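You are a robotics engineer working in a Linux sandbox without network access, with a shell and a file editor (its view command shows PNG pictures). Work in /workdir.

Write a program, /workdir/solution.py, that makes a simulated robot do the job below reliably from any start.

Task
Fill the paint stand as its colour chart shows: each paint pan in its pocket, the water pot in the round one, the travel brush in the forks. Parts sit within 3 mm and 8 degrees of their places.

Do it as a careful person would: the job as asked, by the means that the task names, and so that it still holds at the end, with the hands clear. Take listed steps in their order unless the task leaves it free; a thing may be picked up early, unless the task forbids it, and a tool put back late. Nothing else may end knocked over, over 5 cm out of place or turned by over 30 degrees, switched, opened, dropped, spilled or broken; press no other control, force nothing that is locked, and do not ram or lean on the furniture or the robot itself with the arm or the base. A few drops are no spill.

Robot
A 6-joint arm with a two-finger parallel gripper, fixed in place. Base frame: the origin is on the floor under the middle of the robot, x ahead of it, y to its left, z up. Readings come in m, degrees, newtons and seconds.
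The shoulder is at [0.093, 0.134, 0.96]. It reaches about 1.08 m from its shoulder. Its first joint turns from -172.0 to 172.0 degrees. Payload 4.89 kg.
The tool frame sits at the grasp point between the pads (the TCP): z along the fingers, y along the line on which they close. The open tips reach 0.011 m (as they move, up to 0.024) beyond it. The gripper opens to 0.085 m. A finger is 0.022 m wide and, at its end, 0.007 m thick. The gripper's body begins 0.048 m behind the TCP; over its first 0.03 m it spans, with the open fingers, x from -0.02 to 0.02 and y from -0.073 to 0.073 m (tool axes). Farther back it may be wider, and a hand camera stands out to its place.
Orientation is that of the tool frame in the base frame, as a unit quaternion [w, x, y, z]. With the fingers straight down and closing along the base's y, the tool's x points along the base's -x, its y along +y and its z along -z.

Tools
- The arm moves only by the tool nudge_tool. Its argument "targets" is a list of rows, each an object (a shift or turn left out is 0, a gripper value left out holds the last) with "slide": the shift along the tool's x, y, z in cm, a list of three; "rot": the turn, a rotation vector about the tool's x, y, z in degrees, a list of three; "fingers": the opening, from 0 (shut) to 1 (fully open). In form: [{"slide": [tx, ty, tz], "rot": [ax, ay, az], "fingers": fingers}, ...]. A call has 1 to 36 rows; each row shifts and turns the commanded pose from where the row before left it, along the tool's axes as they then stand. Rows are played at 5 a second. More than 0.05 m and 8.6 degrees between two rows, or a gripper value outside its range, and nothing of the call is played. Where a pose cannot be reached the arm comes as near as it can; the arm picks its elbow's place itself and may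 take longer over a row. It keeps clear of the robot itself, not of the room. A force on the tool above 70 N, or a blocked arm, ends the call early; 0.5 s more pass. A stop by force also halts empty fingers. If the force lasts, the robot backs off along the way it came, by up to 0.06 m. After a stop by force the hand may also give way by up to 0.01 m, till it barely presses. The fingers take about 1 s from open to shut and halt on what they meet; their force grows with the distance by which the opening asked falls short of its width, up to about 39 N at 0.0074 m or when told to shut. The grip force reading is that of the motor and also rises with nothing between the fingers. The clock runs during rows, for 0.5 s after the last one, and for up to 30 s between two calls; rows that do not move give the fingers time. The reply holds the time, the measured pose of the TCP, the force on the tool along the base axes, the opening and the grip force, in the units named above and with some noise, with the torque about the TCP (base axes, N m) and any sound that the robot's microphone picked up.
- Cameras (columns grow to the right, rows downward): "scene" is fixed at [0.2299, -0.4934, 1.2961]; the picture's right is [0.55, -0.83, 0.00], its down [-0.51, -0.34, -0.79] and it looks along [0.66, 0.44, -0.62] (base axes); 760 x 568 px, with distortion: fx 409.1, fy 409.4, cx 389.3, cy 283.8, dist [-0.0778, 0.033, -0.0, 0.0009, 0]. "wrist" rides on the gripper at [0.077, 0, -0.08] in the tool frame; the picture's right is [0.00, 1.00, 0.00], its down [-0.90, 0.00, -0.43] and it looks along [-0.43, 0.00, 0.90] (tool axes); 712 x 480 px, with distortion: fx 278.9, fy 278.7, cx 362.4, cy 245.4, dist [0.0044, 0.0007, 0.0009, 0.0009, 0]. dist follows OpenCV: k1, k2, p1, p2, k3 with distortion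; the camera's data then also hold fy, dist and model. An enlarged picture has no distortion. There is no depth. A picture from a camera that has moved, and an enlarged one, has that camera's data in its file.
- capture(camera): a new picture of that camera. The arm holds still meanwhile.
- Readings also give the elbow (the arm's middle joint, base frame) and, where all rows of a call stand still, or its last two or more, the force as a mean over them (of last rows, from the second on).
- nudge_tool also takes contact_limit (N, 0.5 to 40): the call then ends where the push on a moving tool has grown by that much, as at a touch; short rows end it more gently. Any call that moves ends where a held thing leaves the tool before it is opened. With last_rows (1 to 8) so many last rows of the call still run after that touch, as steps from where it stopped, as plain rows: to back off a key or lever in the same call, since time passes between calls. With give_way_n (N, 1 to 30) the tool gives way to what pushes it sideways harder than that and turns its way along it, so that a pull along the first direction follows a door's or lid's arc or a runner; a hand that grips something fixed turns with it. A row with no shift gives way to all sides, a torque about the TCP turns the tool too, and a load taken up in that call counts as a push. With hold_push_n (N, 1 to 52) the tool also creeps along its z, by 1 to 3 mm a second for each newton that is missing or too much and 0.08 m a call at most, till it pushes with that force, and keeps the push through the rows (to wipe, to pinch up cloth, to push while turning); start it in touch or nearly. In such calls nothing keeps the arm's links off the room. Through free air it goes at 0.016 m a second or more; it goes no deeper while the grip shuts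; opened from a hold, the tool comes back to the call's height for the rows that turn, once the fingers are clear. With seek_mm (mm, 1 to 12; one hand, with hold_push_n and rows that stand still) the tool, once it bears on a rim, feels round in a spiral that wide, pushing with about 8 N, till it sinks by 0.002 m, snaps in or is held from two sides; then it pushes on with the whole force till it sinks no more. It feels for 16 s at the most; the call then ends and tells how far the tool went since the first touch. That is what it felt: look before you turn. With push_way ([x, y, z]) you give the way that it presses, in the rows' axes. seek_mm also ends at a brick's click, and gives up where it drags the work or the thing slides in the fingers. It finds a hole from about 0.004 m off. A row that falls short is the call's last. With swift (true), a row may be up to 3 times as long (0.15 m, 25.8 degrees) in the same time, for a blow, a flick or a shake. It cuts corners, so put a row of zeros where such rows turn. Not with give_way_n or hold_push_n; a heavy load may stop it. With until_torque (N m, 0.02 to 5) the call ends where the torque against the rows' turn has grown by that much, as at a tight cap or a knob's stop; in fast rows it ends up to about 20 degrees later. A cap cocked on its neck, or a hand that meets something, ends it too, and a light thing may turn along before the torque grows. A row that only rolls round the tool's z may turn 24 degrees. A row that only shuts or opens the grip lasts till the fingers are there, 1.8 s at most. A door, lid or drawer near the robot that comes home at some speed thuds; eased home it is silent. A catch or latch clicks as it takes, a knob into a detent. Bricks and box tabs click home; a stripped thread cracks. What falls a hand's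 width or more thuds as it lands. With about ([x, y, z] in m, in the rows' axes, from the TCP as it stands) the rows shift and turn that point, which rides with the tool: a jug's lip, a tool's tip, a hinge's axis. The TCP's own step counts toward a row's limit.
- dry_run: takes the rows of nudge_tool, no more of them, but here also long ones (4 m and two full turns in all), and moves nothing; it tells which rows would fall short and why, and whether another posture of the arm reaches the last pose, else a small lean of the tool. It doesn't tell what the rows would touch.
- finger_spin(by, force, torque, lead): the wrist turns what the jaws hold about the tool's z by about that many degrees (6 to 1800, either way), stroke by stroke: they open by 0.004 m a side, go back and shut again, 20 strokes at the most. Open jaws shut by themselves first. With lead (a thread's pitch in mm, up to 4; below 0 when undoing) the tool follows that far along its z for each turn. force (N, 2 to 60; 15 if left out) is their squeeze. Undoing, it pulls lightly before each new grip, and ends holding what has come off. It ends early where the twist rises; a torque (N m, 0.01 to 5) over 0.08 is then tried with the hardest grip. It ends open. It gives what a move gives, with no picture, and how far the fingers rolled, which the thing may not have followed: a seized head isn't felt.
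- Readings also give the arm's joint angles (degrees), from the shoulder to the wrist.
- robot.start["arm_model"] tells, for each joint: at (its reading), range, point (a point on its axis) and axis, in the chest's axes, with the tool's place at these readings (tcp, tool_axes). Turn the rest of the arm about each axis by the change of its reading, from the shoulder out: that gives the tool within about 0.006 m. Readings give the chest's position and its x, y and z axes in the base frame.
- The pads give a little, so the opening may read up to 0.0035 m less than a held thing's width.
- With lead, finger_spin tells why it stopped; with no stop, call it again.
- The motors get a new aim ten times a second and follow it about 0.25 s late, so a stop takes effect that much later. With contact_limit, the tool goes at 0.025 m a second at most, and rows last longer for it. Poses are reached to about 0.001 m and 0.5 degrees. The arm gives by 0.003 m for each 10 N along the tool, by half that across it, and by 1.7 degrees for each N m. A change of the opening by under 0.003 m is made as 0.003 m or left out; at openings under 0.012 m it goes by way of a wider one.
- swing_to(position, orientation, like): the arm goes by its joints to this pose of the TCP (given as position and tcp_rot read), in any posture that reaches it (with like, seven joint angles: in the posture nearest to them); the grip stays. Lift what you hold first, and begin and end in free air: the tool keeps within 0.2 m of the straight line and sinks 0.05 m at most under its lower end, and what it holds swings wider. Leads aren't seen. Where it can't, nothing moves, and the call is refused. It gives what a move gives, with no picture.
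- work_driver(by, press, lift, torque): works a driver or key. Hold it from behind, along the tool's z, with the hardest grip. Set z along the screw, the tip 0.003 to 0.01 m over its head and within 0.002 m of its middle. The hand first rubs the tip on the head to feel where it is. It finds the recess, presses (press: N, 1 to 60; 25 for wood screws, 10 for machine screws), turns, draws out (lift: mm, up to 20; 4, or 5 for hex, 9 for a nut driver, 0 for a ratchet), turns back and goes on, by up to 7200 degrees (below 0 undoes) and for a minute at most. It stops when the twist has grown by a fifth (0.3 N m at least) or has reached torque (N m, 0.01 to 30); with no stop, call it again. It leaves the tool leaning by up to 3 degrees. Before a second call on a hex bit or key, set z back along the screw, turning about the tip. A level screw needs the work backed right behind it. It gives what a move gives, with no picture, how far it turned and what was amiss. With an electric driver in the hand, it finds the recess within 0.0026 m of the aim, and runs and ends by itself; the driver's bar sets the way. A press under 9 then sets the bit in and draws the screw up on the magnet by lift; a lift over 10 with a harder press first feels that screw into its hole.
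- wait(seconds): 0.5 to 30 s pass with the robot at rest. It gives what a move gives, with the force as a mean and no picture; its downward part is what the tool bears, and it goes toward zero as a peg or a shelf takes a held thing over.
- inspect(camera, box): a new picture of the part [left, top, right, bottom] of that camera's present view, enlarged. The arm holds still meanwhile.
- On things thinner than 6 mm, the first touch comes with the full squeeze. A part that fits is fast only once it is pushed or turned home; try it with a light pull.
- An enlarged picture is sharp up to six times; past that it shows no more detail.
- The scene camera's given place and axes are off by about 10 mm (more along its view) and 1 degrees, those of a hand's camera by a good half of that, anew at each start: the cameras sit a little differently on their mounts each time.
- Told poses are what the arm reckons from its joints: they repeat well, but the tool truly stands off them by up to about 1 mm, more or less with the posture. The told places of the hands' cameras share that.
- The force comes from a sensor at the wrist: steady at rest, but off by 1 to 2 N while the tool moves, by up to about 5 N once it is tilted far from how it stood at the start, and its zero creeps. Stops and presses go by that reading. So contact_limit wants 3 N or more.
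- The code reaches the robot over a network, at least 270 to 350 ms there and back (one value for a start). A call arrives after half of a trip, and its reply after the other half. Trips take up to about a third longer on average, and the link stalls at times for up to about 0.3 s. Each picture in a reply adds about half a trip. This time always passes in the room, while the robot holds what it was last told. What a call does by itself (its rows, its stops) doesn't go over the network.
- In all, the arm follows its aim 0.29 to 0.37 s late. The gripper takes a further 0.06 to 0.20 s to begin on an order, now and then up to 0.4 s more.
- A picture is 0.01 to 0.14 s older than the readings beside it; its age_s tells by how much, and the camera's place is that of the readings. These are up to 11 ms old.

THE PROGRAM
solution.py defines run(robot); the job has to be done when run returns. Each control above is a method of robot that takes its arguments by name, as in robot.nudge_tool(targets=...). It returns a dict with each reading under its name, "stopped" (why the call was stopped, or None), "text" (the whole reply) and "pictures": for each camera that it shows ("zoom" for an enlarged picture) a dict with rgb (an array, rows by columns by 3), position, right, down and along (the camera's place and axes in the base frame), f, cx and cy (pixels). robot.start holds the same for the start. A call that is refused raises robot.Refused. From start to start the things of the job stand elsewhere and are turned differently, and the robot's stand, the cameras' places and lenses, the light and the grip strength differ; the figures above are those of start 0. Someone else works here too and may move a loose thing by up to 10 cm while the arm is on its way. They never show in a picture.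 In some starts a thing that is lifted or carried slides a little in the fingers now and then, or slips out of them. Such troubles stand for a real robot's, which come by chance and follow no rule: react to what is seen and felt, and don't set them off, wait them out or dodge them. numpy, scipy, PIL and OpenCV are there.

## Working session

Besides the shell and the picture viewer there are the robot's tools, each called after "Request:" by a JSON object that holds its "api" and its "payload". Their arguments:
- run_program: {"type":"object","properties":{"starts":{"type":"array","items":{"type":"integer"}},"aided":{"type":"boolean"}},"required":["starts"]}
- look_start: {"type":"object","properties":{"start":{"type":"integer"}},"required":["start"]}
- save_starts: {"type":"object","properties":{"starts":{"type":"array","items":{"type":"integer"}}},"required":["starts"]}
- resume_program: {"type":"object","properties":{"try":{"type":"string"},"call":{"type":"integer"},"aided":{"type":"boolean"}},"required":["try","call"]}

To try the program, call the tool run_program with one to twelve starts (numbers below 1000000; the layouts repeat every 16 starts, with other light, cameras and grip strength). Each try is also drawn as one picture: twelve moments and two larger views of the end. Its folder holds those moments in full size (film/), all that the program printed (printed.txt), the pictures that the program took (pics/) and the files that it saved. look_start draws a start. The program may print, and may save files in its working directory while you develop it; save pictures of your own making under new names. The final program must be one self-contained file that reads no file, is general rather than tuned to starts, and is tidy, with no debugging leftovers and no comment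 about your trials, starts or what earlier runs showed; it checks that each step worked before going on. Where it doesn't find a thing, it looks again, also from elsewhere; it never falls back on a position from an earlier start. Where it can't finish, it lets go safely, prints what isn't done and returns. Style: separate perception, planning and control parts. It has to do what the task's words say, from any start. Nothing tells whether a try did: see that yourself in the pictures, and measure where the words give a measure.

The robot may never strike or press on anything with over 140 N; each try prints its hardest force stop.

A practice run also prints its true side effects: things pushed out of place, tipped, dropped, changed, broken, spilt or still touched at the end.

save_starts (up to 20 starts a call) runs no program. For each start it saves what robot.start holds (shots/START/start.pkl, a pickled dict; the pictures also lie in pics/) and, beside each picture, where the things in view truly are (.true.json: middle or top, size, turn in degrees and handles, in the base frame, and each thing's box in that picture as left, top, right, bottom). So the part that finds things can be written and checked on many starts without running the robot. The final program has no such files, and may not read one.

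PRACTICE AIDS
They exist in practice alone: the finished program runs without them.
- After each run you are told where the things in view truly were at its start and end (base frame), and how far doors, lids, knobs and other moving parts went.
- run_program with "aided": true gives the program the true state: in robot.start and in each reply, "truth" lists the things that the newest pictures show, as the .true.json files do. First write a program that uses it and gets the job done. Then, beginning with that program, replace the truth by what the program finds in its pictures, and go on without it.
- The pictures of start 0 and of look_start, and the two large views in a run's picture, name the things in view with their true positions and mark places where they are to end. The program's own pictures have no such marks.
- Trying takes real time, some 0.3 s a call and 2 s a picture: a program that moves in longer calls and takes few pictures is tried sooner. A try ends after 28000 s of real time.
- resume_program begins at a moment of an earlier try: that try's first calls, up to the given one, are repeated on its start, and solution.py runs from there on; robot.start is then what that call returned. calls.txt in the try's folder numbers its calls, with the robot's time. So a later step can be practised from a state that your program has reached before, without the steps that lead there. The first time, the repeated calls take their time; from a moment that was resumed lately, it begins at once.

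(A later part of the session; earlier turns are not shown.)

View /tmp/a.png

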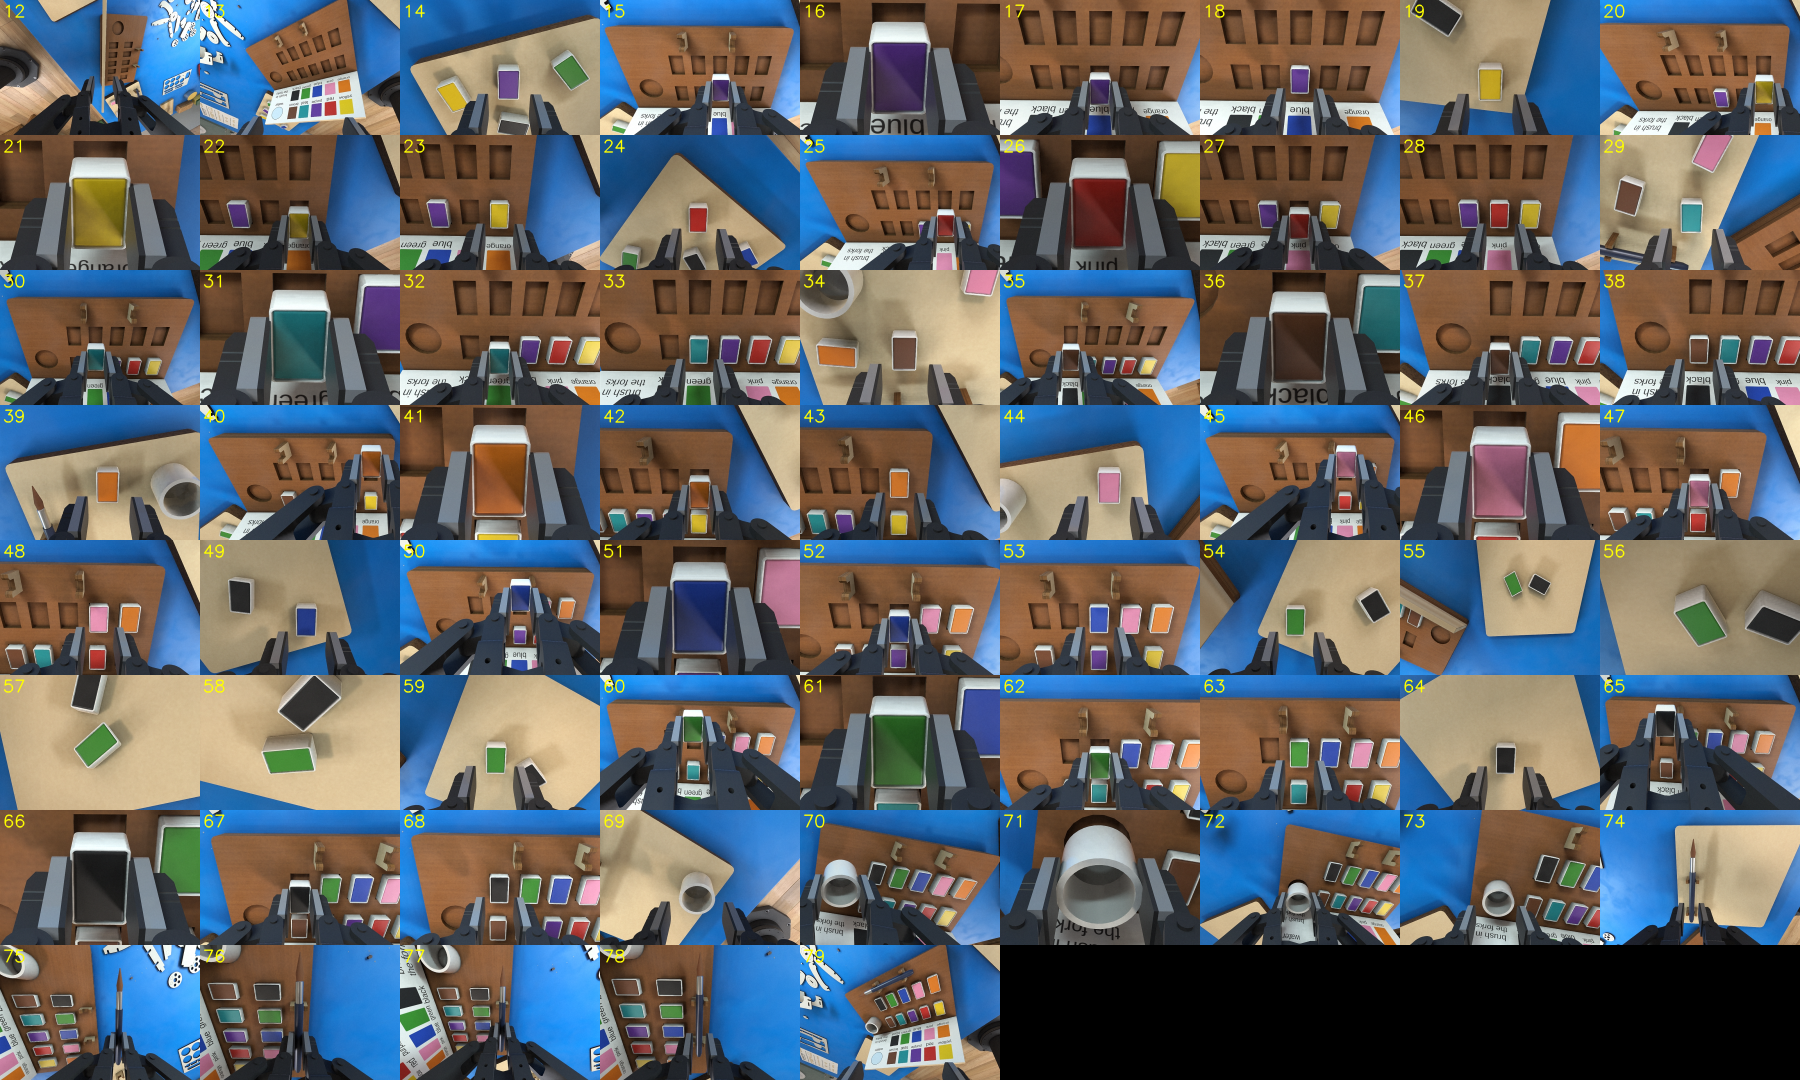

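Request:
{"api": "run_program", "payload": {"starts": [112,113,114,115,122,124,125,126,127,138,132,133]}}

```text
start 112: the program ran to its end; ended at 553 s after 215 calls; force stops 0; side effects: none; picture: runs/020_start112/film.png
truly, at the start (base frame, m): paint stand middle [0.832, -0.072, 0.813], turned 20.0 degrees; yellow paint pan middle [0.866, 0.24, 0.772], turned -84.0 degrees; orange paint pan middle [0.809, -0.353, 0.772], turned -11.0 degrees; red paint pan middle [0.81, 0.139, 0.772], turned -163.0 degrees; pink paint pan middle [0.757, -0.246, 0.772], turned -101.0 degrees; purple paint pan middle [0.817, 0.194, 0.772], turned 173.0 degrees; blue paint pan middle [0.77, 0.242, 0.772], turned -22.0 degrees; teal paint pan middle [0.817, -0.245, 0.772], turned -76.0 degrees; green paint pan middle [0.823, 0.245, 0.772], turned -4.0 degrees; brown paint pan middle [0.812, -0.301, 0.772], turned -96.0 degrees; black paint pan middle [0.771, 0.19, 0.772], turned -92.0 degrees; water pot middle [0.753, -0.342, 0.782], turned -91.0 degrees; travel brush middle [0.87, -0.301, 0.782], turned -91.0 degrees
truly, at the end (base frame, m): paint stand middle [0.832, -0.072, 0.813], turned 20.0 degrees; yellow paint pan middle [0.743, -0.084, 0.77], turned 20.0 degrees; orange paint pan middle [0.761, -0.132, 0.77], turned 20.0 degrees; red paint pan middle [0.773, -0.073, 0.77], turned -160.0 degrees; pink paint pan middle [0.79, -0.122, 0.77], turned 20.0 degrees; purple paint pan middle [0.801, -0.063, 0.77], turned -160.0 degrees; blue paint pan middle [0.819, -0.111, 0.77], turned 20.0 degrees; teal paint pan middle [0.83, -0.052, 0.77], turned 20.0 degrees; green paint pan middle [0.848, -0.1, 0.77], turned 20.0 degrees; brown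 paint pan middle [0.86, -0.041, 0.77], turned 20.0 degrees; black paint pan middle [0.878, -0.089, 0.77], turned 20.0 degrees; water pot middle [0.908, -0.034, 0.78], turned -66.0 degrees; travel brush middle [0.86, -0.135, 0.785], turned 20.0 degrees; brush board middle [0.813, -0.299, 0.768], turned -91.0 degrees; wood chip middle [1.028, -0.076, 0.751], turned -102.0 degrees; front bumper middle [1.043, -0.023, 0.751], turned -12.0 degrees
seated 12 real s 582 pics 70

start 113: the program ran to its end; ended at 506 s after 213 calls; force stops 0; side effects: none; picture: runs/020_start113/film.png
truly, at the start (base frame, m): paint stand middle [0.771, -0.113, 0.813], turned -90.0 degrees; yellow paint pan middle [0.82, 0.197, 0.772], turned -82.0 degrees; orange paint pan middle [0.768, -0.399, 0.772], turned -10.0 degrees; red paint pan middle [0.727, 0.138, 0.772], turned 174.0 degrees; pink paint pan middle [0.714, -0.293, 0.772], turned -100.0 degrees; purple paint pan middle [0.82, 0.145, 0.772], turned -105.0 degrees; blue paint pan middle [0.765, 0.183, 0.772], turned 105.0 degrees; teal paint pan middle [0.774, -0.291, 0.772], turned -75.0 degrees; green paint pan middle [0.818, 0.091, 0.772], turned -65.0 degrees; brown paint pan middle [0.77, -0.347, 0.772], turned -95.0 degrees; black paint pan middle [0.774, 0.105, 0.772], turned -7.0 degrees; water pot middle [0.712, -0.389, 0.782], turned -90.0 degrees; travel brush middle [0.828, -0.346, 0.782], turned -90.0 degrees; pan board middle [0.77, 0.145, 0.758], turned -90.0 degrees
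truly, at the end (base frame, m): paint stand middle [0.771, -0.112, 0.813], turned -90.0 degrees; yellow paint pan middle [0.791, -0.025, 0.77], turned -90.0 degrees; orange paint pan middle [0.74, -0.024, 0.77], turned 89.0 degrees; red paint pan middle [0.791, -0.055, 0.77], turned 90.0 degrees; pink paint pan middle [0.739, -0.055, 0.77], turned -90.0 degrees; purple paint pan middle [0.791, -0.086, 0.77], turned -90.0 degrees; blue paint pan middle [0.739, -0.086, 0.77], turned 90.0 degrees; teal paint pan middle [0.79, -0.117, 0.77], turned -90.0 degrees; green paint pan middle [0.738, -0.117, 0.77], turned -90.0 degrees; brown paint pan middle [0.79, -0.148, 0.77], turned -90.0 degrees; black paint pan middle [0.738, -0.148, 0.77], turned -90.0 degrees; water pot middle [0.78, -0.196, 0.78], turned -81.0 degrees; travel brush middle [0.702, -0.118, 0.785], turned -90.0 degrees; pan board middle [0.77, 0.145, 0.758], turned -90.0 degrees; brush board middle [0.77, -0.345, 0.768], turned -90.0 degrees; front bumper middle [0.993, -0.073, 0.751], turned -12.0 degrees
seated 12 real s 517 pics 70

start 114: the program ran to its end; ended at 613 s after 231 calls; force stops 0; side effects: none; picture: runs/020_start114/film.png
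truly, at the start (base frame, m): paint stand middle [0.849, -0.035, 0.813], turned 13.0 degrees; yellow paint pan middle [0.87, 0.297, 0.772], turned -82.0 degrees; orange paint pan middle [0.846, -0.299, 0.772], turned 13.0 degrees; red paint pan middle [0.82, 0.207, 0.772], turned 164.0 degrees; pink paint pan middle [0.739, -0.228, 0.772], turned -85.0 degrees; purple paint pan middle [0.87, 0.245, 0.772], turned -105.0 degrees; blue paint pan middle [0.774, 0.295, 0.772], turned -20.0 degrees; teal paint pan middle [0.807, -0.219, 0.772], turned -139.0 degrees; green paint pan middle [0.778, 0.218, 0.772], turned 94.0 degrees; brown paint pan middle [0.807, -0.266, 0.772], turned -80.0 degrees; black paint pan middle [0.822, 0.267, 0.772], turned -135.0 degrees; water pot middle [0.762, -0.322, 0.782], turned -75.0 degrees; travel brush middle [0.863, -0.25, 0.782], turned -75.0 degrees
truly, at the end (base frame, m): paint stand middle [0.85, -0.035, 0.813], turned 13.0 degrees; yellow paint pan middle [0.759, -0.036, 0.77], turned 14.0 degrees; orange paint pan middle [0.771, -0.086, 0.77], turned 13.0 degrees; red paint pan middle [0.79, -0.029, 0.77], turned -167.0 degrees; pink paint pan middle [0.802, -0.08, 0.77], turned 13.0 degrees; purple paint pan middle [0.82, -0.022, 0.77], turned -167.0 degrees; blue paint pan middle [0.832, -0.072, 0.77], turned 13.0 degrees; teal paint pan middle [0.85, -0.015, 0.77], turned -167.0 degrees; green paint pan middle [0.862, -0.065, 0.77], turned -167.0 degrees; brown paint pan middle [0.88, -0.008, 0.77], turned 13.0 degrees; black paint pan middle [0.892, -0.058, 0.77], turned -167.0 degrees; water pot middle [0.929, -0.006, 0.78], turned -43.0 degrees; travel brush middle [0.869, -0.101, 0.785], turned 13.0 degrees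; brush board middle [0.806, -0.264, 0.768], turned -75.0 degrees; wood chip middle [1.028, -0.027, 0.751], turned -102.0 degrees; front bumper middle [1.043, 0.027, 0.751], turned -12.0 degrees
seated 12 real s 653 pics 74

start 115: the program ran to its end; ended at 591 s after 229 calls; force stops 0; side effects: none; picture: runs/020_start115/film.png
truly, at the start (base frame, m): paint stand middle [0.774, 0.007, 0.813], turned -161.0 degrees; yellow paint pan middle [0.82, 0.297, 0.772], turned -82.0 degrees; orange paint pan middle [0.744, -0.302, 0.772], turned -10.0 degrees; red paint pan middle [0.738, 0.189, 0.772], turned -76.0 degrees; pink paint pan middle [0.69, -0.196, 0.772], turned -100.0 degrees; purple paint pan middle [0.82, 0.245, 0.772], turned -105.0 degrees; blue paint pan middle [0.724, 0.295, 0.772], turned -20.0 degrees; teal paint pan middle [0.75, -0.194, 0.772], turned -75.0 degrees; green paint pan middle [0.769, 0.287, 0.772], turned -52.0 degrees; brown paint pan middle [0.737, -0.257, 0.772], turned 177.0 degrees; black paint pan middle [0.771, 0.23, 0.772], turned 110.0 degrees; water pot middle [0.688, -0.292, 0.782], turned -90.0 degrees; travel brush middle [0.804, -0.249, 0.782], turned -90.0 degrees
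truly, at the end (base frame, m): paint stand middle [0.833, -0.047, 0.813], turned -147.0 degrees; yellow paint pan middle [0.917, -0.015, 0.77], turned -147.0 degrees; orange paint pan middle [0.889, 0.028, 0.77], turned 34.0 degrees; red paint pan middle [0.892, -0.032, 0.77], turned -147.0 degrees; pink paint pan middle [0.863, 0.011, 0.77], turned -147.0 degrees; purple paint pan middle [0.866, -0.049, 0.77], turned -147.0 degrees; blue paint pan middle [0.837, -0.006, 0.77], turned 34.0 degrees; teal paint pan middle [0.839, -0.066, 0.77], turned -147.0 degrees; green paint pan middle [0.812, -0.023, 0.77], turned -147.0 degrees; brown paint pan middle [0.813, -0.083, 0.77], turned -146.0 degrees; black paint pan middle [0.785, -0.041, 0.77], turned 34.0 degrees; water pot middle [0.768, -0.102, 0.78], turned -76.0 degrees; travel brush middle [0.79, 0.008, 0.785], turned -146.0 degrees; pan board middle [0.77, 0.245, 0.758], turned -90.0 degrees; wood chip middle [0.978, -0.027, 0.751], turned -102.0 degrees; front bumper middle [0.993, 0.027, 0.751], turned -12.0 degrees
seated 12 real s 613 pics 77

start 122: the program ran to its end; ended at 881 s after 315 calls; force stops 0; side effects: none; picture: runs/020_start122/film.png
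truly, at the start (base frame, m): paint stand middle [0.959, -0.048, 0.813], turned -178.0 degrees; yellow paint pan middle [0.927, 0.246, 0.772], turned -87.0 degrees; orange paint pan middle [0.895, -0.354, 0.772], turned -8.0 degrees; red paint pan middle [0.872, 0.141, 0.772], turned 5.0 degrees; pink paint pan middle [0.838, -0.25, 0.772], turned -98.0 degrees; purple paint pan middle [0.944, 0.2, 0.772], turned -65.0 degrees; blue paint pan middle [0.874, 0.245, 0.772], turned -20.0 degrees; teal paint pan middle [0.898, -0.246, 0.772], turned -73.0 degrees; green paint pan middle [0.968, 0.141, 0.772], turned -65.0 degrees; brown paint pan middle [0.896, -0.302, 0.772], turned -93.0 degrees; black paint pan middle [0.914, 0.163, 0.772], turned -89.0 degrees; water pot middle [0.839, -0.346, 0.782], turned -88.0 degrees; travel brush middle [0.954, -0.299, 0.782], turned -88.0 degrees
truly, at the end (base frame, m): paint stand middle [0.958, -0.046, 0.813], turned -177.0 degrees; yellow paint pan middle [1.047, -0.062, 0.77], turned -177.0 degrees; orange paint pan middle [1.045, -0.01, 0.77], turned 3.0 degrees; red paint pan middle [1.016, -0.064, 0.77], turned 3.0 degrees; pink paint pan middle [1.014, -0.011, 0.77], turned 3.0 degrees; purple paint pan middle [0.985, -0.065, 0.77], turned -177.0 degrees; blue paint pan middle [0.983, -0.012, 0.77], turned 3.0 degrees; teal paint pan middle [0.954, -0.067, 0.77], turned 3.0 degrees; green paint pan middle [0.952, -0.014, 0.77], turned 3.0 degrees; brown paint pan middle [0.923, -0.068, 0.77], turned 3.0 degrees; black paint pan middle [0.921, -0.015, 0.77], turned -177.0 degrees; water pot middle [0.875, -0.06, 0.78], turned -66.0 degrees; travel brush middle [0.944, 0.023, 0.785], turned -177.0 degrees;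 pan board middle [0.92, 0.195, 0.758], turned -90.0 degrees; front bumper middle [1.143, -0.023, 0.751], turned -12.0 degrees; wood chip middle [1.128, -0.076, 0.751], turned -102.0 degrees
seated 12 real s 869 pics 101

start 124: the program ran to its end; ended at 628 s after 245 calls; force stops 0; side effects: none; picture: runs/020_start124/film.png
truly, at the start (base frame, m): paint stand middle [0.907, -0.102, 0.813], turned 65.0 degrees; yellow paint pan middle [0.92, 0.197, 0.772], turned -82.0 degrees; orange paint pan middle [0.868, -0.399, 0.772], turned -10.0 degrees; red paint pan middle [0.821, 0.117, 0.772], turned 129.0 degrees; pink paint pan middle [0.814, -0.293, 0.772], turned -100.0 degrees; purple paint pan middle [0.92, 0.145, 0.772], turned -105.0 degrees; blue paint pan middle [0.824, 0.195, 0.772], turned -20.0 degrees; teal paint pan middle [0.874, -0.291, 0.772], turned -75.0 degrees; green paint pan middle [0.918, 0.091, 0.772], turned -65.0 degrees; brown paint pan middle [0.87, -0.347, 0.772], turned -95.0 degrees; black paint pan middle [0.87, 0.153, 0.772], turned 153.0 degrees; water pot middle [0.812, -0.389, 0.782], turned -90.0 degrees; travel brush middle [0.928, -0.346, 0.782], turned -90.0 degrees; pan board middle [0.87, 0.145, 0.758], turned -90.0 degrees
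truly, at the end (base frame, m): paint stand middle [0.908, -0.1, 0.813], turned 56.0 degrees; yellow paint pan middle [0.843, -0.162, 0.77], turned 56.0 degrees; orange paint pan middle [0.885, -0.191, 0.77], turned 56.0 degrees; red paint pan middle [0.861, -0.136, 0.77], turned -124.0 degrees; pink paint pan middle [0.903, -0.165, 0.77], turned 56.0 degrees; purple paint pan middle [0.877, -0.11, 0.77], turned 56.0 degrees; blue paint pan middle [0.92, -0.139, 0.77], turned 56.0 degrees; teal paint pan middle [0.895, -0.085, 0.77], turned 56.0 degrees; green paint pan middle [0.937, -0.114, 0.77], turned 56.0 degrees; brown paint pan middle [0.913, -0.059, 0.77], turned 56.0 degrees; black paint pan middle [0.955, -0.088, 0.77], turned -124.0 degrees; water pot middle [0.947, -0.025, 0.78], turned -54.0 degrees; travel brush middle [0.969, -0.135, 0.785], turned 56.0 degrees; wood chip middle [1.078, -0.126, 0.751], turned -102.0 degrees; front bumper middle [1.093, -0.073, 0.751], turned -12.0 degrees; brush board middle [0.871, -0.345, 0.768], turned -90.0 degrees
seated 12 real s 642 pics 79

start 125: the program ran to its end; ended at 537 s after 221 calls; force stops 0; side effects: none; picture: runs/020_start125/film.png
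truly, at the start (base frame, m): paint stand middle [0.865, -0.072, 0.813], turned -163.0 degrees; yellow paint pan middle [0.854, 0.2, 0.772], turned 172.0 degrees; orange paint pan middle [0.858, -0.402, 0.772], turned 26.0 degrees; red paint pan middle [0.772, 0.091, 0.772], turned 5.0 degrees; pink paint pan middle [0.758, -0.315, 0.772], turned -89.0 degrees; purple paint pan middle [0.87, 0.145, 0.772], turned -105.0 degrees; blue paint pan middle [0.774, 0.195, 0.772], turned -20.0 degrees; teal paint pan middle [0.817, -0.301, 0.772], turned -64.0 degrees; green paint pan middle [0.868, 0.091, 0.772], turned -65.0 degrees; brown paint pan middle [0.823, -0.357, 0.772], turned -84.0 degrees; black paint pan middle [0.787, 0.14, 0.772], turned 44.0 degrees; water pot middle [0.774, -0.409, 0.782], turned -79.0 degrees; travel brush middle [0.88, -0.345, 0.782], turned -79.0 degrees
truly, at the end (base frame, m): paint stand middle [0.867, -0.071, 0.813], turned -163.0 degrees; yellow paint pan middle [0.958, -0.064, 0.77], turned -163.0 degrees; orange paint pan middle [0.942, -0.014, 0.77], turned 17.0 degrees; red paint pan middle [0.928, -0.073, 0.77], turned 17.0 degrees; pink paint pan middle [0.911, -0.024, 0.77], turned 17.0 degrees; purple paint pan middle [0.898, -0.082, 0.77], turned -163.0 degrees; blue paint pan middle [0.883, -0.033, 0.77], turned 17.0 degrees; teal paint pan middle [0.869, -0.091, 0.77], turned 17.0 degrees; green paint pan middle [0.853, -0.042, 0.77], turned -163.0 degrees; brown paint pan middle [0.839, -0.101, 0.77], turned 18.0 degrees; black paint pan middle [0.823, -0.051, 0.77], turned 18.0 degrees; water pot middle [0.79, -0.106, 0.78], turned -61.0 degrees; travel brush middle [0.842, -0.007, 0.785], turned -162.0 degrees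; pan board middle [0.82, 0.145, 0.758], turned -90.0 degrees; front bumper middle [1.043, -0.073, 0.751], turned -12.0 degrees; rear bumper middle [1.067, -0.04, 0.751], turned -49.0 degrees
seated 12 real s 549 pics 74

start 126: the program ran to its end; ended at 558 s after 220 calls; force stops 0; side effects: none; picture: runs/020_start126/film.png
truly, at the start (base frame, m): paint stand middle [0.863, 0.052, 0.813], turned 168.0 degrees; yellow paint pan middle [0.87, 0.347, 0.772], turned -82.0 degrees; orange paint pan middle [0.81, -0.244, 0.772], turned 5.0 degrees; red paint pan middle [0.819, 0.251, 0.772], turned -134.0 degrees; pink paint pan middle [0.731, -0.155, 0.772], turned -85.0 degrees; purple paint pan middle [0.869, 0.248, 0.772], turned 139.0 degrees; blue paint pan middle [0.856, 0.311, 0.772], turned -99.0 degrees; teal paint pan middle [0.789, -0.138, 0.772], turned -60.0 degrees; green paint pan middle [0.77, 0.244, 0.772], turned -157.0 degrees; brown paint pan middle [0.782, -0.192, 0.772], turned 130.0 degrees; black paint pan middle [0.776, 0.293, 0.772], turned -90.0 degrees; water pot middle [0.754, -0.248, 0.782], turned -75.0 degrees; travel brush middle [0.855, -0.177, 0.782], turned -75.0 degrees
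truly, at the end (base frame, m): paint stand middle [0.862, 0.053, 0.813], turned 167.0 degrees; yellow paint pan middle [0.943, 0.014, 0.77], turned -13.0 degrees; orange paint pan middle [0.955, 0.064, 0.77], turned -13.0 degrees; red paint pan middle [0.913, 0.021, 0.77], turned 167.0 degrees; pink paint pan middle [0.925, 0.071, 0.77], turned -13.0 degrees; purple paint pan middle [0.883, 0.028, 0.77], turned 167.0 degrees; blue paint pan middle [0.894, 0.078, 0.77], turned 167.0 degrees; teal paint pan middle [0.852, 0.035, 0.77], turned -13.0 degrees; green paint pan middle [0.863, 0.085, 0.77], turned 167.0 degrees; brown paint pan middle [0.823, 0.042, 0.77], turned 167.0 degrees; black paint pan middle [0.834, 0.092, 0.77], turned 167.0 degrees; water pot middle [0.778, 0.062, 0.78], turned -48.0 degrees; travel brush middle [0.871, 0.122, 0.785], turned 167.0 degrees; pan board middle [0.82, 0.295, 0.758], turned -90.0 degrees; front bumper middle [1.043, 0.077, 0.751], turned -12.0 degrees; rear bumper middle [1.067, 0.11, 0.751], turned -49.0 degrees
seated 12 real s 578 pics 72

start 127: the program ran to its end; ended at 532 s after 219 calls; force stops 0; side effects: none; picture: runs/020_start127/film.png
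truly, at the start (base frame, m): paint stand middle [0.862, -0.051, 0.813], turned -78.0 degrees; yellow paint pan middle [0.871, 0.243, 0.772], turned -175.0 degrees; orange paint pan middle [0.829, -0.346, 0.772], turned -11.0 degrees; red paint pan middle [0.822, 0.141, 0.772], turned 5.0 degrees; pink paint pan middle [0.776, -0.24, 0.772], turned -101.0 degrees; purple paint pan middle [0.92, 0.195, 0.772], turned -105.0 degrees; blue paint pan middle [0.824, 0.245, 0.772], turned -20.0 degrees; teal paint pan middle [0.836, -0.239, 0.772], turned -76.0 degrees; green paint pan middle [0.918, 0.141, 0.772], turned -65.0 degrees; brown paint pan middle [0.832, -0.294, 0.772], turned -96.0 degrees; black paint pan middle [0.826, 0.193, 0.772], turned -90.0 degrees; water pot middle [0.773, -0.336, 0.782], turned -91.0 degrees; travel brush middle [0.89, -0.294, 0.782], turned -91.0 degrees
truly, at the end (base frame, m): paint stand middle [0.861, -0.05, 0.813], turned -79.0 degrees; yellow paint pan middle [0.863, 0.04, 0.77], turned 102.0 degrees; orange paint pan middle [0.813, 0.03, 0.77], turned -79.0 degrees; red paint pan middle [0.869, 0.01, 0.77], turned -79.0 degrees; pink paint pan middle [0.819, -0.001, 0.77], turned -78.0 degrees; purple paint pan middle [0.875, -0.021, 0.77], turned -79.0 degrees; blue paint pan middle [0.824, -0.032, 0.77], turned -79.0 degrees; teal paint pan middle [0.881, -0.052, 0.77], turned -79.0 degrees; green paint pan middle [0.831, -0.061, 0.77], turned -79.0 degrees; brown paint pan middle [0.888, -0.082, 0.77], turned -79.0 degrees; black paint pan middle [0.837, -0.092, 0.77], turned -79.0 degrees; water pot middle [0.888, -0.131, 0.78], turned -72.0 degrees; travel brush middle [0.795, -0.068, 0.785], turned -78.0 degrees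; pan board middle [0.87, 0.195, 0.758], turned -90.0 degrees; rear bumper middle [1.117, 0.01, 0.751], turned -49.0 degrees; hub disc middle [1.136, 0.033, 0.751], turned -25.0 degrees
seated 12 real s 568 pics 71

start 138: the program ran to its end; ended at 751 s after 269 calls; force stops 0; side effects: none; picture: runs/020_start138/film.png
truly, at the start (base frame, m): paint stand middle [0.959, -0.048, 0.813], turned -178.0 degrees; yellow paint pan middle [0.927, 0.246, 0.772], turned -87.0 degrees; orange paint pan middle [0.895, -0.354, 0.772], turned -8.0 degrees; red paint pan middle [0.872, 0.141, 0.772], turned 5.0 degrees; pink paint pan middle [0.838, -0.25, 0.772], turned -98.0 degrees; purple paint pan middle [0.944, 0.2, 0.772], turned -65.0 degrees; blue paint pan middle [0.874, 0.245, 0.772], turned -20.0 degrees; teal paint pan middle [0.898, -0.246, 0.772], turned -73.0 degrees; green paint pan middle [0.968, 0.141, 0.772], turned -65.0 degrees; brown paint pan middle [0.896, -0.302, 0.772], turned -93.0 degrees; black paint pan middle [0.914, 0.163, 0.772], turned -89.0 degrees; water pot middle [0.839, -0.346, 0.782], turned -88.0 degrees; travel brush middle [0.954, -0.299, 0.782], turned -88.0 degrees
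truly, at the end (base frame, m): paint stand middle [0.96, -0.048, 0.813], turned -179.0 degrees; yellow paint pan middle [1.049, -0.066, 0.77], turned -179.0 degrees; orange paint pan middle [1.048, -0.014, 0.77], turned 1.0 degrees; red paint pan middle [1.018, -0.067, 0.77], turned 1.0 degrees; pink paint pan middle [1.017, -0.014, 0.77], turned 1.0 degrees; purple paint pan middle [0.987, -0.067, 0.77], turned -179.0 degrees; blue paint pan middle [0.986, -0.015, 0.77], turned 1.0 degrees; teal paint pan middle [0.956, -0.068, 0.77], turned -179.0 degrees; green paint pan middle [0.955, -0.015, 0.77], turned 1.0 degrees; brown paint pan middle [0.924, -0.068, 0.77], turned 1.0 degrees; black paint pan middle [0.923, -0.016, 0.77], turned -179.0 degrees; water pot middle [0.876, -0.059, 0.78], turned -29.0 degrees; travel brush middle [0.954, 0.022, 0.785], turned -179.0 degrees; pan board middle [0.92, 0.195, 0.758], turned -90.0 degrees; front bumper middle [1.143, -0.023, 0.751], turned -12.0 degrees; rear bumper middle [1.167, 0.01, 0.751], turned -49.0 degrees
seated 12 real s 782 pics 86

start 132: the program ran to its end; ended at 708 s after 265 calls; force stops 0; side effects: none; picture: runs/020_start132/film.png
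truly, at the start (base frame, m): paint stand middle [0.92, -0.057, 0.813], turned 80.0 degrees; yellow paint pan middle [0.919, 0.231, 0.772], turned -85.0 degrees; orange paint pan middle [0.86, -0.341, 0.772], turned -97.0 degrees; red paint pan middle [0.87, 0.2, 0.772], turned -42.0 degrees; pink paint pan middle [0.808, -0.244, 0.772], turned -109.0 degrees; purple paint pan middle [0.92, 0.195, 0.772], turned -105.0 degrees; blue paint pan middle [0.856, 0.25, 0.772], turned 142.0 degrees; teal paint pan middle [0.868, -0.252, 0.772], turned -84.0 degrees; green paint pan middle [0.895, 0.138, 0.772], turned -73.0 degrees; brown paint pan middle [0.855, -0.307, 0.772], turned -104.0 degrees; black paint pan middle [0.826, 0.193, 0.772], turned -90.0 degrees; water pot middle [0.791, -0.339, 0.782], turned -99.0 degrees; travel brush middle [0.913, -0.315, 0.782], turned -99.0 degrees
truly, at the end (base frame, m): paint stand middle [0.921, -0.06, 0.813], turned 94.0 degrees; yellow paint pan middle [0.909, -0.149, 0.77], turned 94.0 degrees; orange paint pan middle [0.96, -0.146, 0.77], turned -85.0 degrees; red paint pan middle [0.906, -0.119, 0.77], turned -86.0 degrees; pink paint pan middle [0.958, -0.114, 0.77], turned -86.0 degrees; purple paint pan middle [0.904, -0.088, 0.77], turned 94.0 degrees; blue paint pan middle [0.955, -0.084, 0.77], turned 94.0 degrees; teal paint pan middle [0.901, -0.057, 0.77], turned -86.0 degrees; green paint pan middle [0.953, -0.053, 0.77], turned -86.0 degrees; brown paint pan middle [0.899, -0.026, 0.77], turned -86.0 degrees; black paint pan middle [0.95, -0.022, 0.77], turned 95.0 degrees; water pot middle [0.905, 0.023, 0.78], turned -69.0 degrees; travel brush middle [0.99, -0.05, 0.785], turned 94.0 degrees;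 pan board middle [0.87, 0.195, 0.758], turned -90.0 degrees; front bumper middle [1.093, -0.023, 0.751], turned -12.0 degrees; wood chip middle [1.078, -0.076, 0.751], turned -102.0 degrees
seated 12 real s 735 pics 81

start 133: the program ran to its end; ended at 650 s after 255 calls; force stops 0; side effects: none; picture: runs/020_start133/film.png
truly, at the start (base frame, m): paint stand middle [0.796, 0.046, 0.815], turned 160.0 degrees; yellow paint pan middle [0.775, 0.245, 0.772], turned 9.0 degrees; orange paint pan middle [0.788, -0.25, 0.772], turned -88.0 degrees; red paint pan middle [0.722, 0.241, 0.772], turned 5.0 degrees; pink paint pan middle [0.714, -0.143, 0.772], turned -100.0 degrees; purple paint pan middle [0.82, 0.295, 0.772], turned -105.0 degrees; blue paint pan middle [0.721, 0.319, 0.772], turned -130.0 degrees; teal paint pan middle [0.774, -0.141, 0.772], turned -75.0 degrees; green paint pan middle [0.818, 0.241, 0.772], turned -65.0 degrees; brown paint pan middle [0.77, -0.197, 0.772], turned -95.0 degrees; black paint pan middle [0.775, 0.315, 0.772], turned 180.0 degrees; water pot middle [0.712, -0.239, 0.782], turned -90.0 degrees; travel brush middle [0.828, -0.196, 0.782], turned -90.0 degrees; brush board middle [0.77, -0.195, 0.768], turned -90.0 degrees; pan board middle [0.77, 0.295, 0.758], turned -90.0 degrees; front bumper middle [0.949, 0.08, 0.752], turned -7.0 degrees
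truly, at the end (base frame, m): paint stand middle [0.799, 0.045, 0.815], turned 160.0 degrees; yellow paint pan middle [0.875, -0.004, 0.771], turned -20.0 degrees; orange paint pan middle [0.894, 0.045, 0.772], turned -20.0 degrees; red paint pan middle [0.846, 0.007, 0.771], turned -20.0 degrees; pink paint pan middle [0.864, 0.056, 0.772], turned -20.0 degrees; purple paint pan middle [0.817, 0.018, 0.771], turned 159.0 degrees; blue paint pan middle [0.835, 0.067, 0.772], turned 160.0 degrees; teal paint pan middle [0.788, 0.03, 0.771], turned -20.0 degrees; green paint pan middle [0.806, 0.078, 0.772], turned -20.0 degrees; brown paint pan middle [0.759, 0.04, 0.771], turned -20.0 degrees; black paint pan middle [0.777, 0.089, 0.772], turned 160.0 degrees; water pot middle [0.717, 0.066, 0.781], turned -69.0 degrees; travel brush middle [0.818, 0.113, 0.788], turned 159.0 degrees; pan board middle [0.77, 0.295, 0.758], turned -90.0 degrees; front bumper middle [0.953, 0.079, 0.752], turned -7.0 degrees; wood chip middle [0.978, 0.024, 0.751], turned -102.0 degrees
seated 12 real s 661 pics 80
```

```bash
cd /workdir; for d in runs/020_*; do echo "== $d"; grep '!\|Setback\|   \[\|felt\|Not done\|filled' $d/log.txt | cut -c1-190 | head -24; done
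```

```text
== runs/020_start112
[193]   left -3.0 felt 9 tool [-0.34, 0.05, 3.0] [-4.2, -4.5, 5.7]
The stand is filled.
== runs/020_start113
The stand is filled.
== runs/020_start114
[178] ! set down [847.2, -309.2, 800.9] yaw 12.7 tilt 0.3 lean 0
[209]   left -3.9 felt 9 tool [-0.08, 0.41, 3.9] [3.9, 1.0, 4.9]
The stand is filled.
== runs/020_start115
[14] ! calibration FAILED 6 mount [5.3, 9.5, -5.3] [0.33, 0.31, -0.22]
[207]   left -3.7 felt 9 tool [-0.38, 0.1, 3.7] [3.8, 3.2, 4.3]
The stand is filled.
== runs/020_start122
[35] ! slid from [958.9, -32.5, 770.0] yaw -177.5 tilt 0.1 goal [878.9, -12.5, 770.0] yaw -177.5 tilt 0.1 got [879.8, -12.4, 769.9] yaw -177.5 tilt 0.1
   [44] nudge_tool ['stopped in row 12: the held thing left the tool; the commanded pose is now the measured one'] width 0.0123
Setback with pan 4 of the back row: it slipped out of the fingers.
[56] ! v20 examined pan 4 of the back row [877.0, -39.0, 776.0] -> ([876.4, -41.0, 774.8], -177, 13) []
   [127] nudge_tool ['heard: thud', 'stopped in row 16: the held thing left the tool; the commanded pose is now the measured one'] width 0.0123
Setback with pan 5 of the back row: it slipped out of the fingers.
[143] ! v48 examined pan 5 of the back row [1067.0, 424.0, 769.0] -> False []
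[155] ! v54 examined pan 5 of the back row [949.0, -151.0, 757.0] -> ([949.8, -151.1, 757.4], 116, 0) []
[167] ! set down [896.3, -248.0, 803.4] yaw 116.1 tilt 0.2 lean 8
[191] ! v62 track locate_stand False sup 0.71 seen 0.44 [0.0, 0.0, 0.0] [0.0, 0.0, 0.0]
[279]   left -3.0 felt 9 tool [0.17, 0.46, 3.0] [-1.9, -2.0, 5.2]
[313] ! slid from [880.1, -12.1, 770.0] yaw -177.7 tilt 0.3 goal [960.0, -32.5, 770.0] yaw -177.7 tilt 0.3 got [958.1, -31.6, 769.9] yaw -176.8 tilt 0.2
The stand is filled.
== runs/020_start124
[38] ! slid from [919.1, -108.1, 769.0] yaw 64.7 tilt 0.3 goal [919.1, -108.1, 769.0] yaw 54.7 tilt 0.3 got [919.8, -107.6, 769.1] yaw 55.8 tilt 0.2
[221]   left -3.7 felt 9 tool [-1.31, 0.55, 3.69] [0.8, 1.1, 5.5]
The stand is filled.
== runs/020_start125
[219] ! v72 sits pan 1 of the back row [-0.1, 0.3, 0.0] 0.2 False sup 0.70 seen 1.00
[219] ! v72 sits pan 2 of the front row [-0.0, -0.0, 0.0] 0.0 False sup 0.55 seen 1.00
The stand is filled.
== runs/020_start126
The stand is filled.
== runs/020_start127
[130] ! v43 sits pan 2 of the front row [-0.0, 0.0, 0.0] 0.0 False sup 0.75 seen 1.00
[196]   left -4.1 felt 9 tool [0.56, -0.16, 4.11] [5.9, 1.4, 4.3]
The stand is filled.
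== runs/020_start132
[36] ! slid from [933.7, -59.8, 768.7] yaw 80.0 tilt 0.1 goal [933.7, -59.8, 768.7] yaw 95.0 tilt 0.1 got [935.0, -60.4, 768.7] yaw 94.8 tilt 0.1
[180] ! v58 sits pan 1 of the front row [0.0, -0.0, 0.0] 0.0 False sup 0.72 seen 1.00
[194] ! set down [863.8, -249.7, 800.7] yaw 66.2 tilt 0.1 lean 0
Setback with pan 4 of the back row: it cannot reach its place as it is held.
[212] ! set down [862.7, -250.2, 800.3] yaw -55.3 tilt 0.1 lean 0
[243]   left -3.0 felt 9 tool [0.33, -1.22, 3.0] [3.7, 4.2, 3.4]
The stand is filled.
== runs/020_start133
[63] ! set down [769.9, 240.3, 801.6] yaw 9.5 tilt 0.1 lean 0
[147] ! v46 sits pan 2 of the front row [0.0, -0.0, 0.0] 0.0 False sup 0.75 seen 1.00
   [157] nudge_tool ['stopped in row 6: the held thing left the tool; the commanded pose is now the measured one'] width 0.0125
Setback with pan 3 of the front row: it slipped out of the fingers.
[169] ! v53 examined pan 3 of the front row [751.0, 281.0, 772.0] -> ([751.1, 279.6, 772.5], 40, 0) []
[232]   left -3.7 felt 9 tool [1.29, 0.35, 3.73] [0.6, 1.1, 4.2]
The stand is filled.
== runs/020_start138
[36] ! slid from [958.7, -31.3, 768.1] yaw -178.5 tilt 0.3 goal [898.7, -31.3, 768.1] yaw 136.5 tilt 0.3 got [899.1, -32.4, 767.8] yaw 136.1 tilt 0.2
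   [66] nudge_tool ['stopped in row 5: the held thing left the tool; the commanded pose is now the measured one'] width 0.0073
Setback with pan 1 of the back row: it slipped out of the fingers.
[85] ! v29 examined pan 2 of the back row [877.0, 188.0, 771.0] -> ([876.7, 187.2, 771.2], 5, 0) []
[231]   left -4.2 felt 9 tool [-0.48, -0.9, 4.2] [4.3, -2.3, 6.0]
[266] ! slid from [899.5, -32.6, 768.4] yaw 136.1 tilt 0.3 goal [959.5, -33.0, 768.4] yaw -178.9 tilt 0.3 got [959.8, -31.7, 768.4] yaw -179.7 tilt 0.3
The stand is filled.
```

```bash
cd /workdir; cat > dev/chk.py <<'E'
"""usage: lines 'name sx sy syaw  yellow.x yellow.y black.x black.y pot.x pot.y brush.x brush.y' -> offsets in the stand frame"""
import sys,numpy as np
for l in sys.stdin:
    n,*v=l.split();v=np.array(v,float)
    y,b,p,br=v[3:5],v[5:7],v[7:9],v[9:11]
    d=b-y;yaw=np.arctan2(d[1],d[0])-np.arctan2(-52,124)
    R=np.array([[np.cos(yaw),-np.sin(yaw)],[np.sin(yaw),np.cos(yaw)]])
    o=(y+b)/2-R@np.array([-26,8])*1e-3
    f=lambda q:np.round(R.T@(q-o)*1e3,1)
    print(n,'yaw',round(np.degrees(yaw),1),v[2],'stand',f(v[:2]),'pot',f(p),'brush',f(br))
E
python3 dev/chk.py <<'E'
112 .832 -.072 20 .743 -.084 .878 -.089 .908 -.034 .86 -.135
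113 .771 -.112 -90 .791 -.025 .738 -.148 .78 -.196 .702 -.118
114 .85 -.035 13 .759 -.036 .892 -.058 .929 -.006 .869 -.101
115 .833 -.047 -147 .917 -.015 .785 -.041 .768 -.102 .79 .008
122 .958 -.046 -177 1.047 -.062 .921 -.015 .875 -.06 .944 .023
124 .908 -.1 56 .843 -.162 .955 -.088 .947 -.025 .969 -.135
125 .867 -.071 -163 .958 -.064 .823 -.051 .79 -.106 .842 -.007
126 .862 .053 167 .943 .014 .834 .092 .778 .062 .871 .122
127 .861 -.05 -79 .863 .04 .837 -.092 .888 -.131 .795 -.068
138 .96 -.048 -179 1.049 -.066 .923 -.016 .876 -.059 .954 .022
132 .921 -.06 94 .909 -.149 .95 -.022 .905 .023 .99 -.05
133 .799 .045 160 .875 -.004 .777 .089 .717 .066 .818 .113
106 .96 -.051 -179 1.049 -.068 .923 -.019 .876 -.063 .954 .018
E
tail -32 runs/020_start122/log.txt | cut -c1-200
```

```text
112 yaw 20.6 20.0 stand [-0.8 14. ] pot [83.7 22.8] brush [  3.2 -54.8]
113 yaw -90.6 -90.0 stand [-0.6 14.7] pot [83.3 24.6] brush [  6.1 -54.2]
114 yaw 13.4 13.0 stand [ 0.6 14. ] pot [84.2 24. ] brush [  3.8 -54.6]
115 yaw -146.1 -147.0 stand [-0.5 13.7] pot [84.2 23.1] brush [  4.6 -55.9]
122 yaw 182.3 -177.0 stand [ 0.3 14.5] pot [83.8 25.1] brush [ 11.5 -55.1]
124 yaw 56.2 56.0 stand [-0.2 14.4] pot [83.8 23.7] brush [  4.6 -55.7]
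125 yaw 197.3 -163.0 stand [ 0.4 13.9] pot [84.4 24.5] brush [  5.3 -54.6]
126 yaw 167.2 167.0 stand [-0.2 13.9] pot [83.7 23.8] brush [  6.4 -55.4]
127 yaw -78.4 -79.0 stand [-0.3 13.9] pot [84.5 24.1] brush [  4.1 -54.3]
138 yaw 181.1 -179.0 stand [ 0.1 14.5] pot [84.3 23.9] brush [  4.8 -55.6]
132 yaw 94.9 94.0 stand [ 0.1 14.3] pot [84.2 23.2] brush [  4.2 -55.3]
133 yaw 159.3 160.0 stand [ 0.1 15.2] pot [84.3 24.6] brush [  6.5 -55.1]
106 yaw 181.5 -179.0 stand [ 0.2 14.8] pot [84.5 24.6] brush [  4.4 -54.3]
[248]   v81 sits pan 4 of the front row [0.1, -0.2, 0.0] 0.7 True sup 0.98 seen 1.00
[248] t=684.9 pan 5 of the front row [914.6, 163.3, 766.9] yaw 91.4 tilt 0.0 direct True hold 19/0.0 roll 0 open 29 cost 0.3
[251] t=691.9 pan 5 of the front row [914.1, 164.2, 766.9] yaw 91.5 tilt 0.0 direct True hold 19/0.0 roll 0 open 29 cost 0.1
[256]   v83 track locate_stand True sup 0.80 seen 0.38 [-0.51, -0.05, 0.02] [0.03, -0.09, -0.02]
[258]   v84 in hand [1.09, 0.61, 0.95] [-0.0, 0.2, -0.3]
[259]   v85 track locate_stand True sup 0.82 seen 0.33 [0.66, -0.43, 0.02] [-0.03, 0.02, -0.06]
[261]   left -0.12 - 0 [-1.4, 0.8, 2.9] False
[264]   v86 track place True sup 0.83 seen 0.41 [-0.13, 0.35, -0.08] [0.01, -0.05, 0.01]
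[264]   v86 sits pan 5 of the front row [-0.1, -0.2, 0.0] 0.1 True sup 0.88 seen 1.00
[264] t=720.6 the water pot [888.6, -262.4, 766.9] yaw 0.0 tilt 0.0 direct True hold 36/0.0 roll 0 open 46 cost 0.0
[267] t=728.2 the water pot [889.4, -262.4, 766.9] yaw 0.0 tilt 0.0 direct True hold 36/0.0 roll 0 open 46 cost 0.0
[272]   v88 track locate_stand True sup 0.77 seen 0.34 [0.09, -1.05, 0.3] [-0.07, -0.1, 0.03]
[274]   v89 in hand [-0.86, 0.66, 0.62] [-0.1, -0.4, -0.0]
[275]   v90 track locate_stand True sup 0.85 seen 0.41 [0.61, -0.19, 0.4] [-0.09, 0.15, 0.0]
[277]   left 1.51 - 0 [1.1, -0.2, -1.0] True
[279]   left -3.0 felt 9 tool [0.17, 0.46, 3.0] [-1.9, -2.0, 5.2]
[282]   v91 track place True sup 0.94 seen 0.31 [0.12, 0.08, -0.13] [-0.05, 0.11, -0.06]
[282]   v91 sits the water pot [-0.3, -0.3, 0.0] 0.0 True sup 0.86 seen 1.00
[282] t=778.6 the travel brush [954.4, -279.0, 783.4] yaw -87.3 tilt 0.0 direct True hold 9/0.8 roll -4 open 19 cost 1.3
[286] t=791.8 the travel brush [953.1, -279.9, 783.4] yaw -87.5 tilt 0.0 direct True hold 9/0.8 roll -4 open 19 cost 1.0
[291]   v93 track locate_stand True sup 0.96 seen 0.63 [-0.79, 0.34, -0.12] [-0.03, -0.11, -0.11]
[293]   v94 in hand [-0.91, 0.5, 0.33] [0.0, 1.0, -0.5]
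[294]   v95 track locate_stand True sup 0.97 seen 0.51 [0.55, 0.02, 0.23] [-0.02, -0.06, -0.06]
[296]   left -1.12 - 0 [0.2, 0.6, 0.5] False
[299]   v96 track place True sup 0.95 seen 0.47 [-0.3, -0.14, 0.06] [-0.06, -0.01, 0.03]
[299]   v96 sits the travel brush [1.0, -0.2, 0.0] 0.1 True sup 0.90 seen 1.00
[302]   v97 track locate_stand True sup 0.90 seen 1.00 [0.63, 0.83, -0.3] [0.03, -0.06, -0.01]
[305]   v98 track locate_stand True sup 0.86 seen 0.91 [1.19, 0.05, -0.19] [0.12, 0.0, 0.15]
[313]   v99 track locate_stand True sup 0.89 seen 1.00 [1.82, -0.97, -0.08] [0.1, -0.03, 0.96]
[313] ! slid from [880.1, -12.1, 770.0] yaw -177.7 tilt 0.3 goal [960.0, -32.5, 770.0] yaw -177.7 tilt 0.3 got [958.1, -31.6, 769.9] yaw -176.8 tilt 0.2
[315]   v100 track locate_stand True sup 0.81 seen 1.00 [0.61, -0.38, 0.21] [0.06, -0.01, -0.02]
The stand is filled.
```

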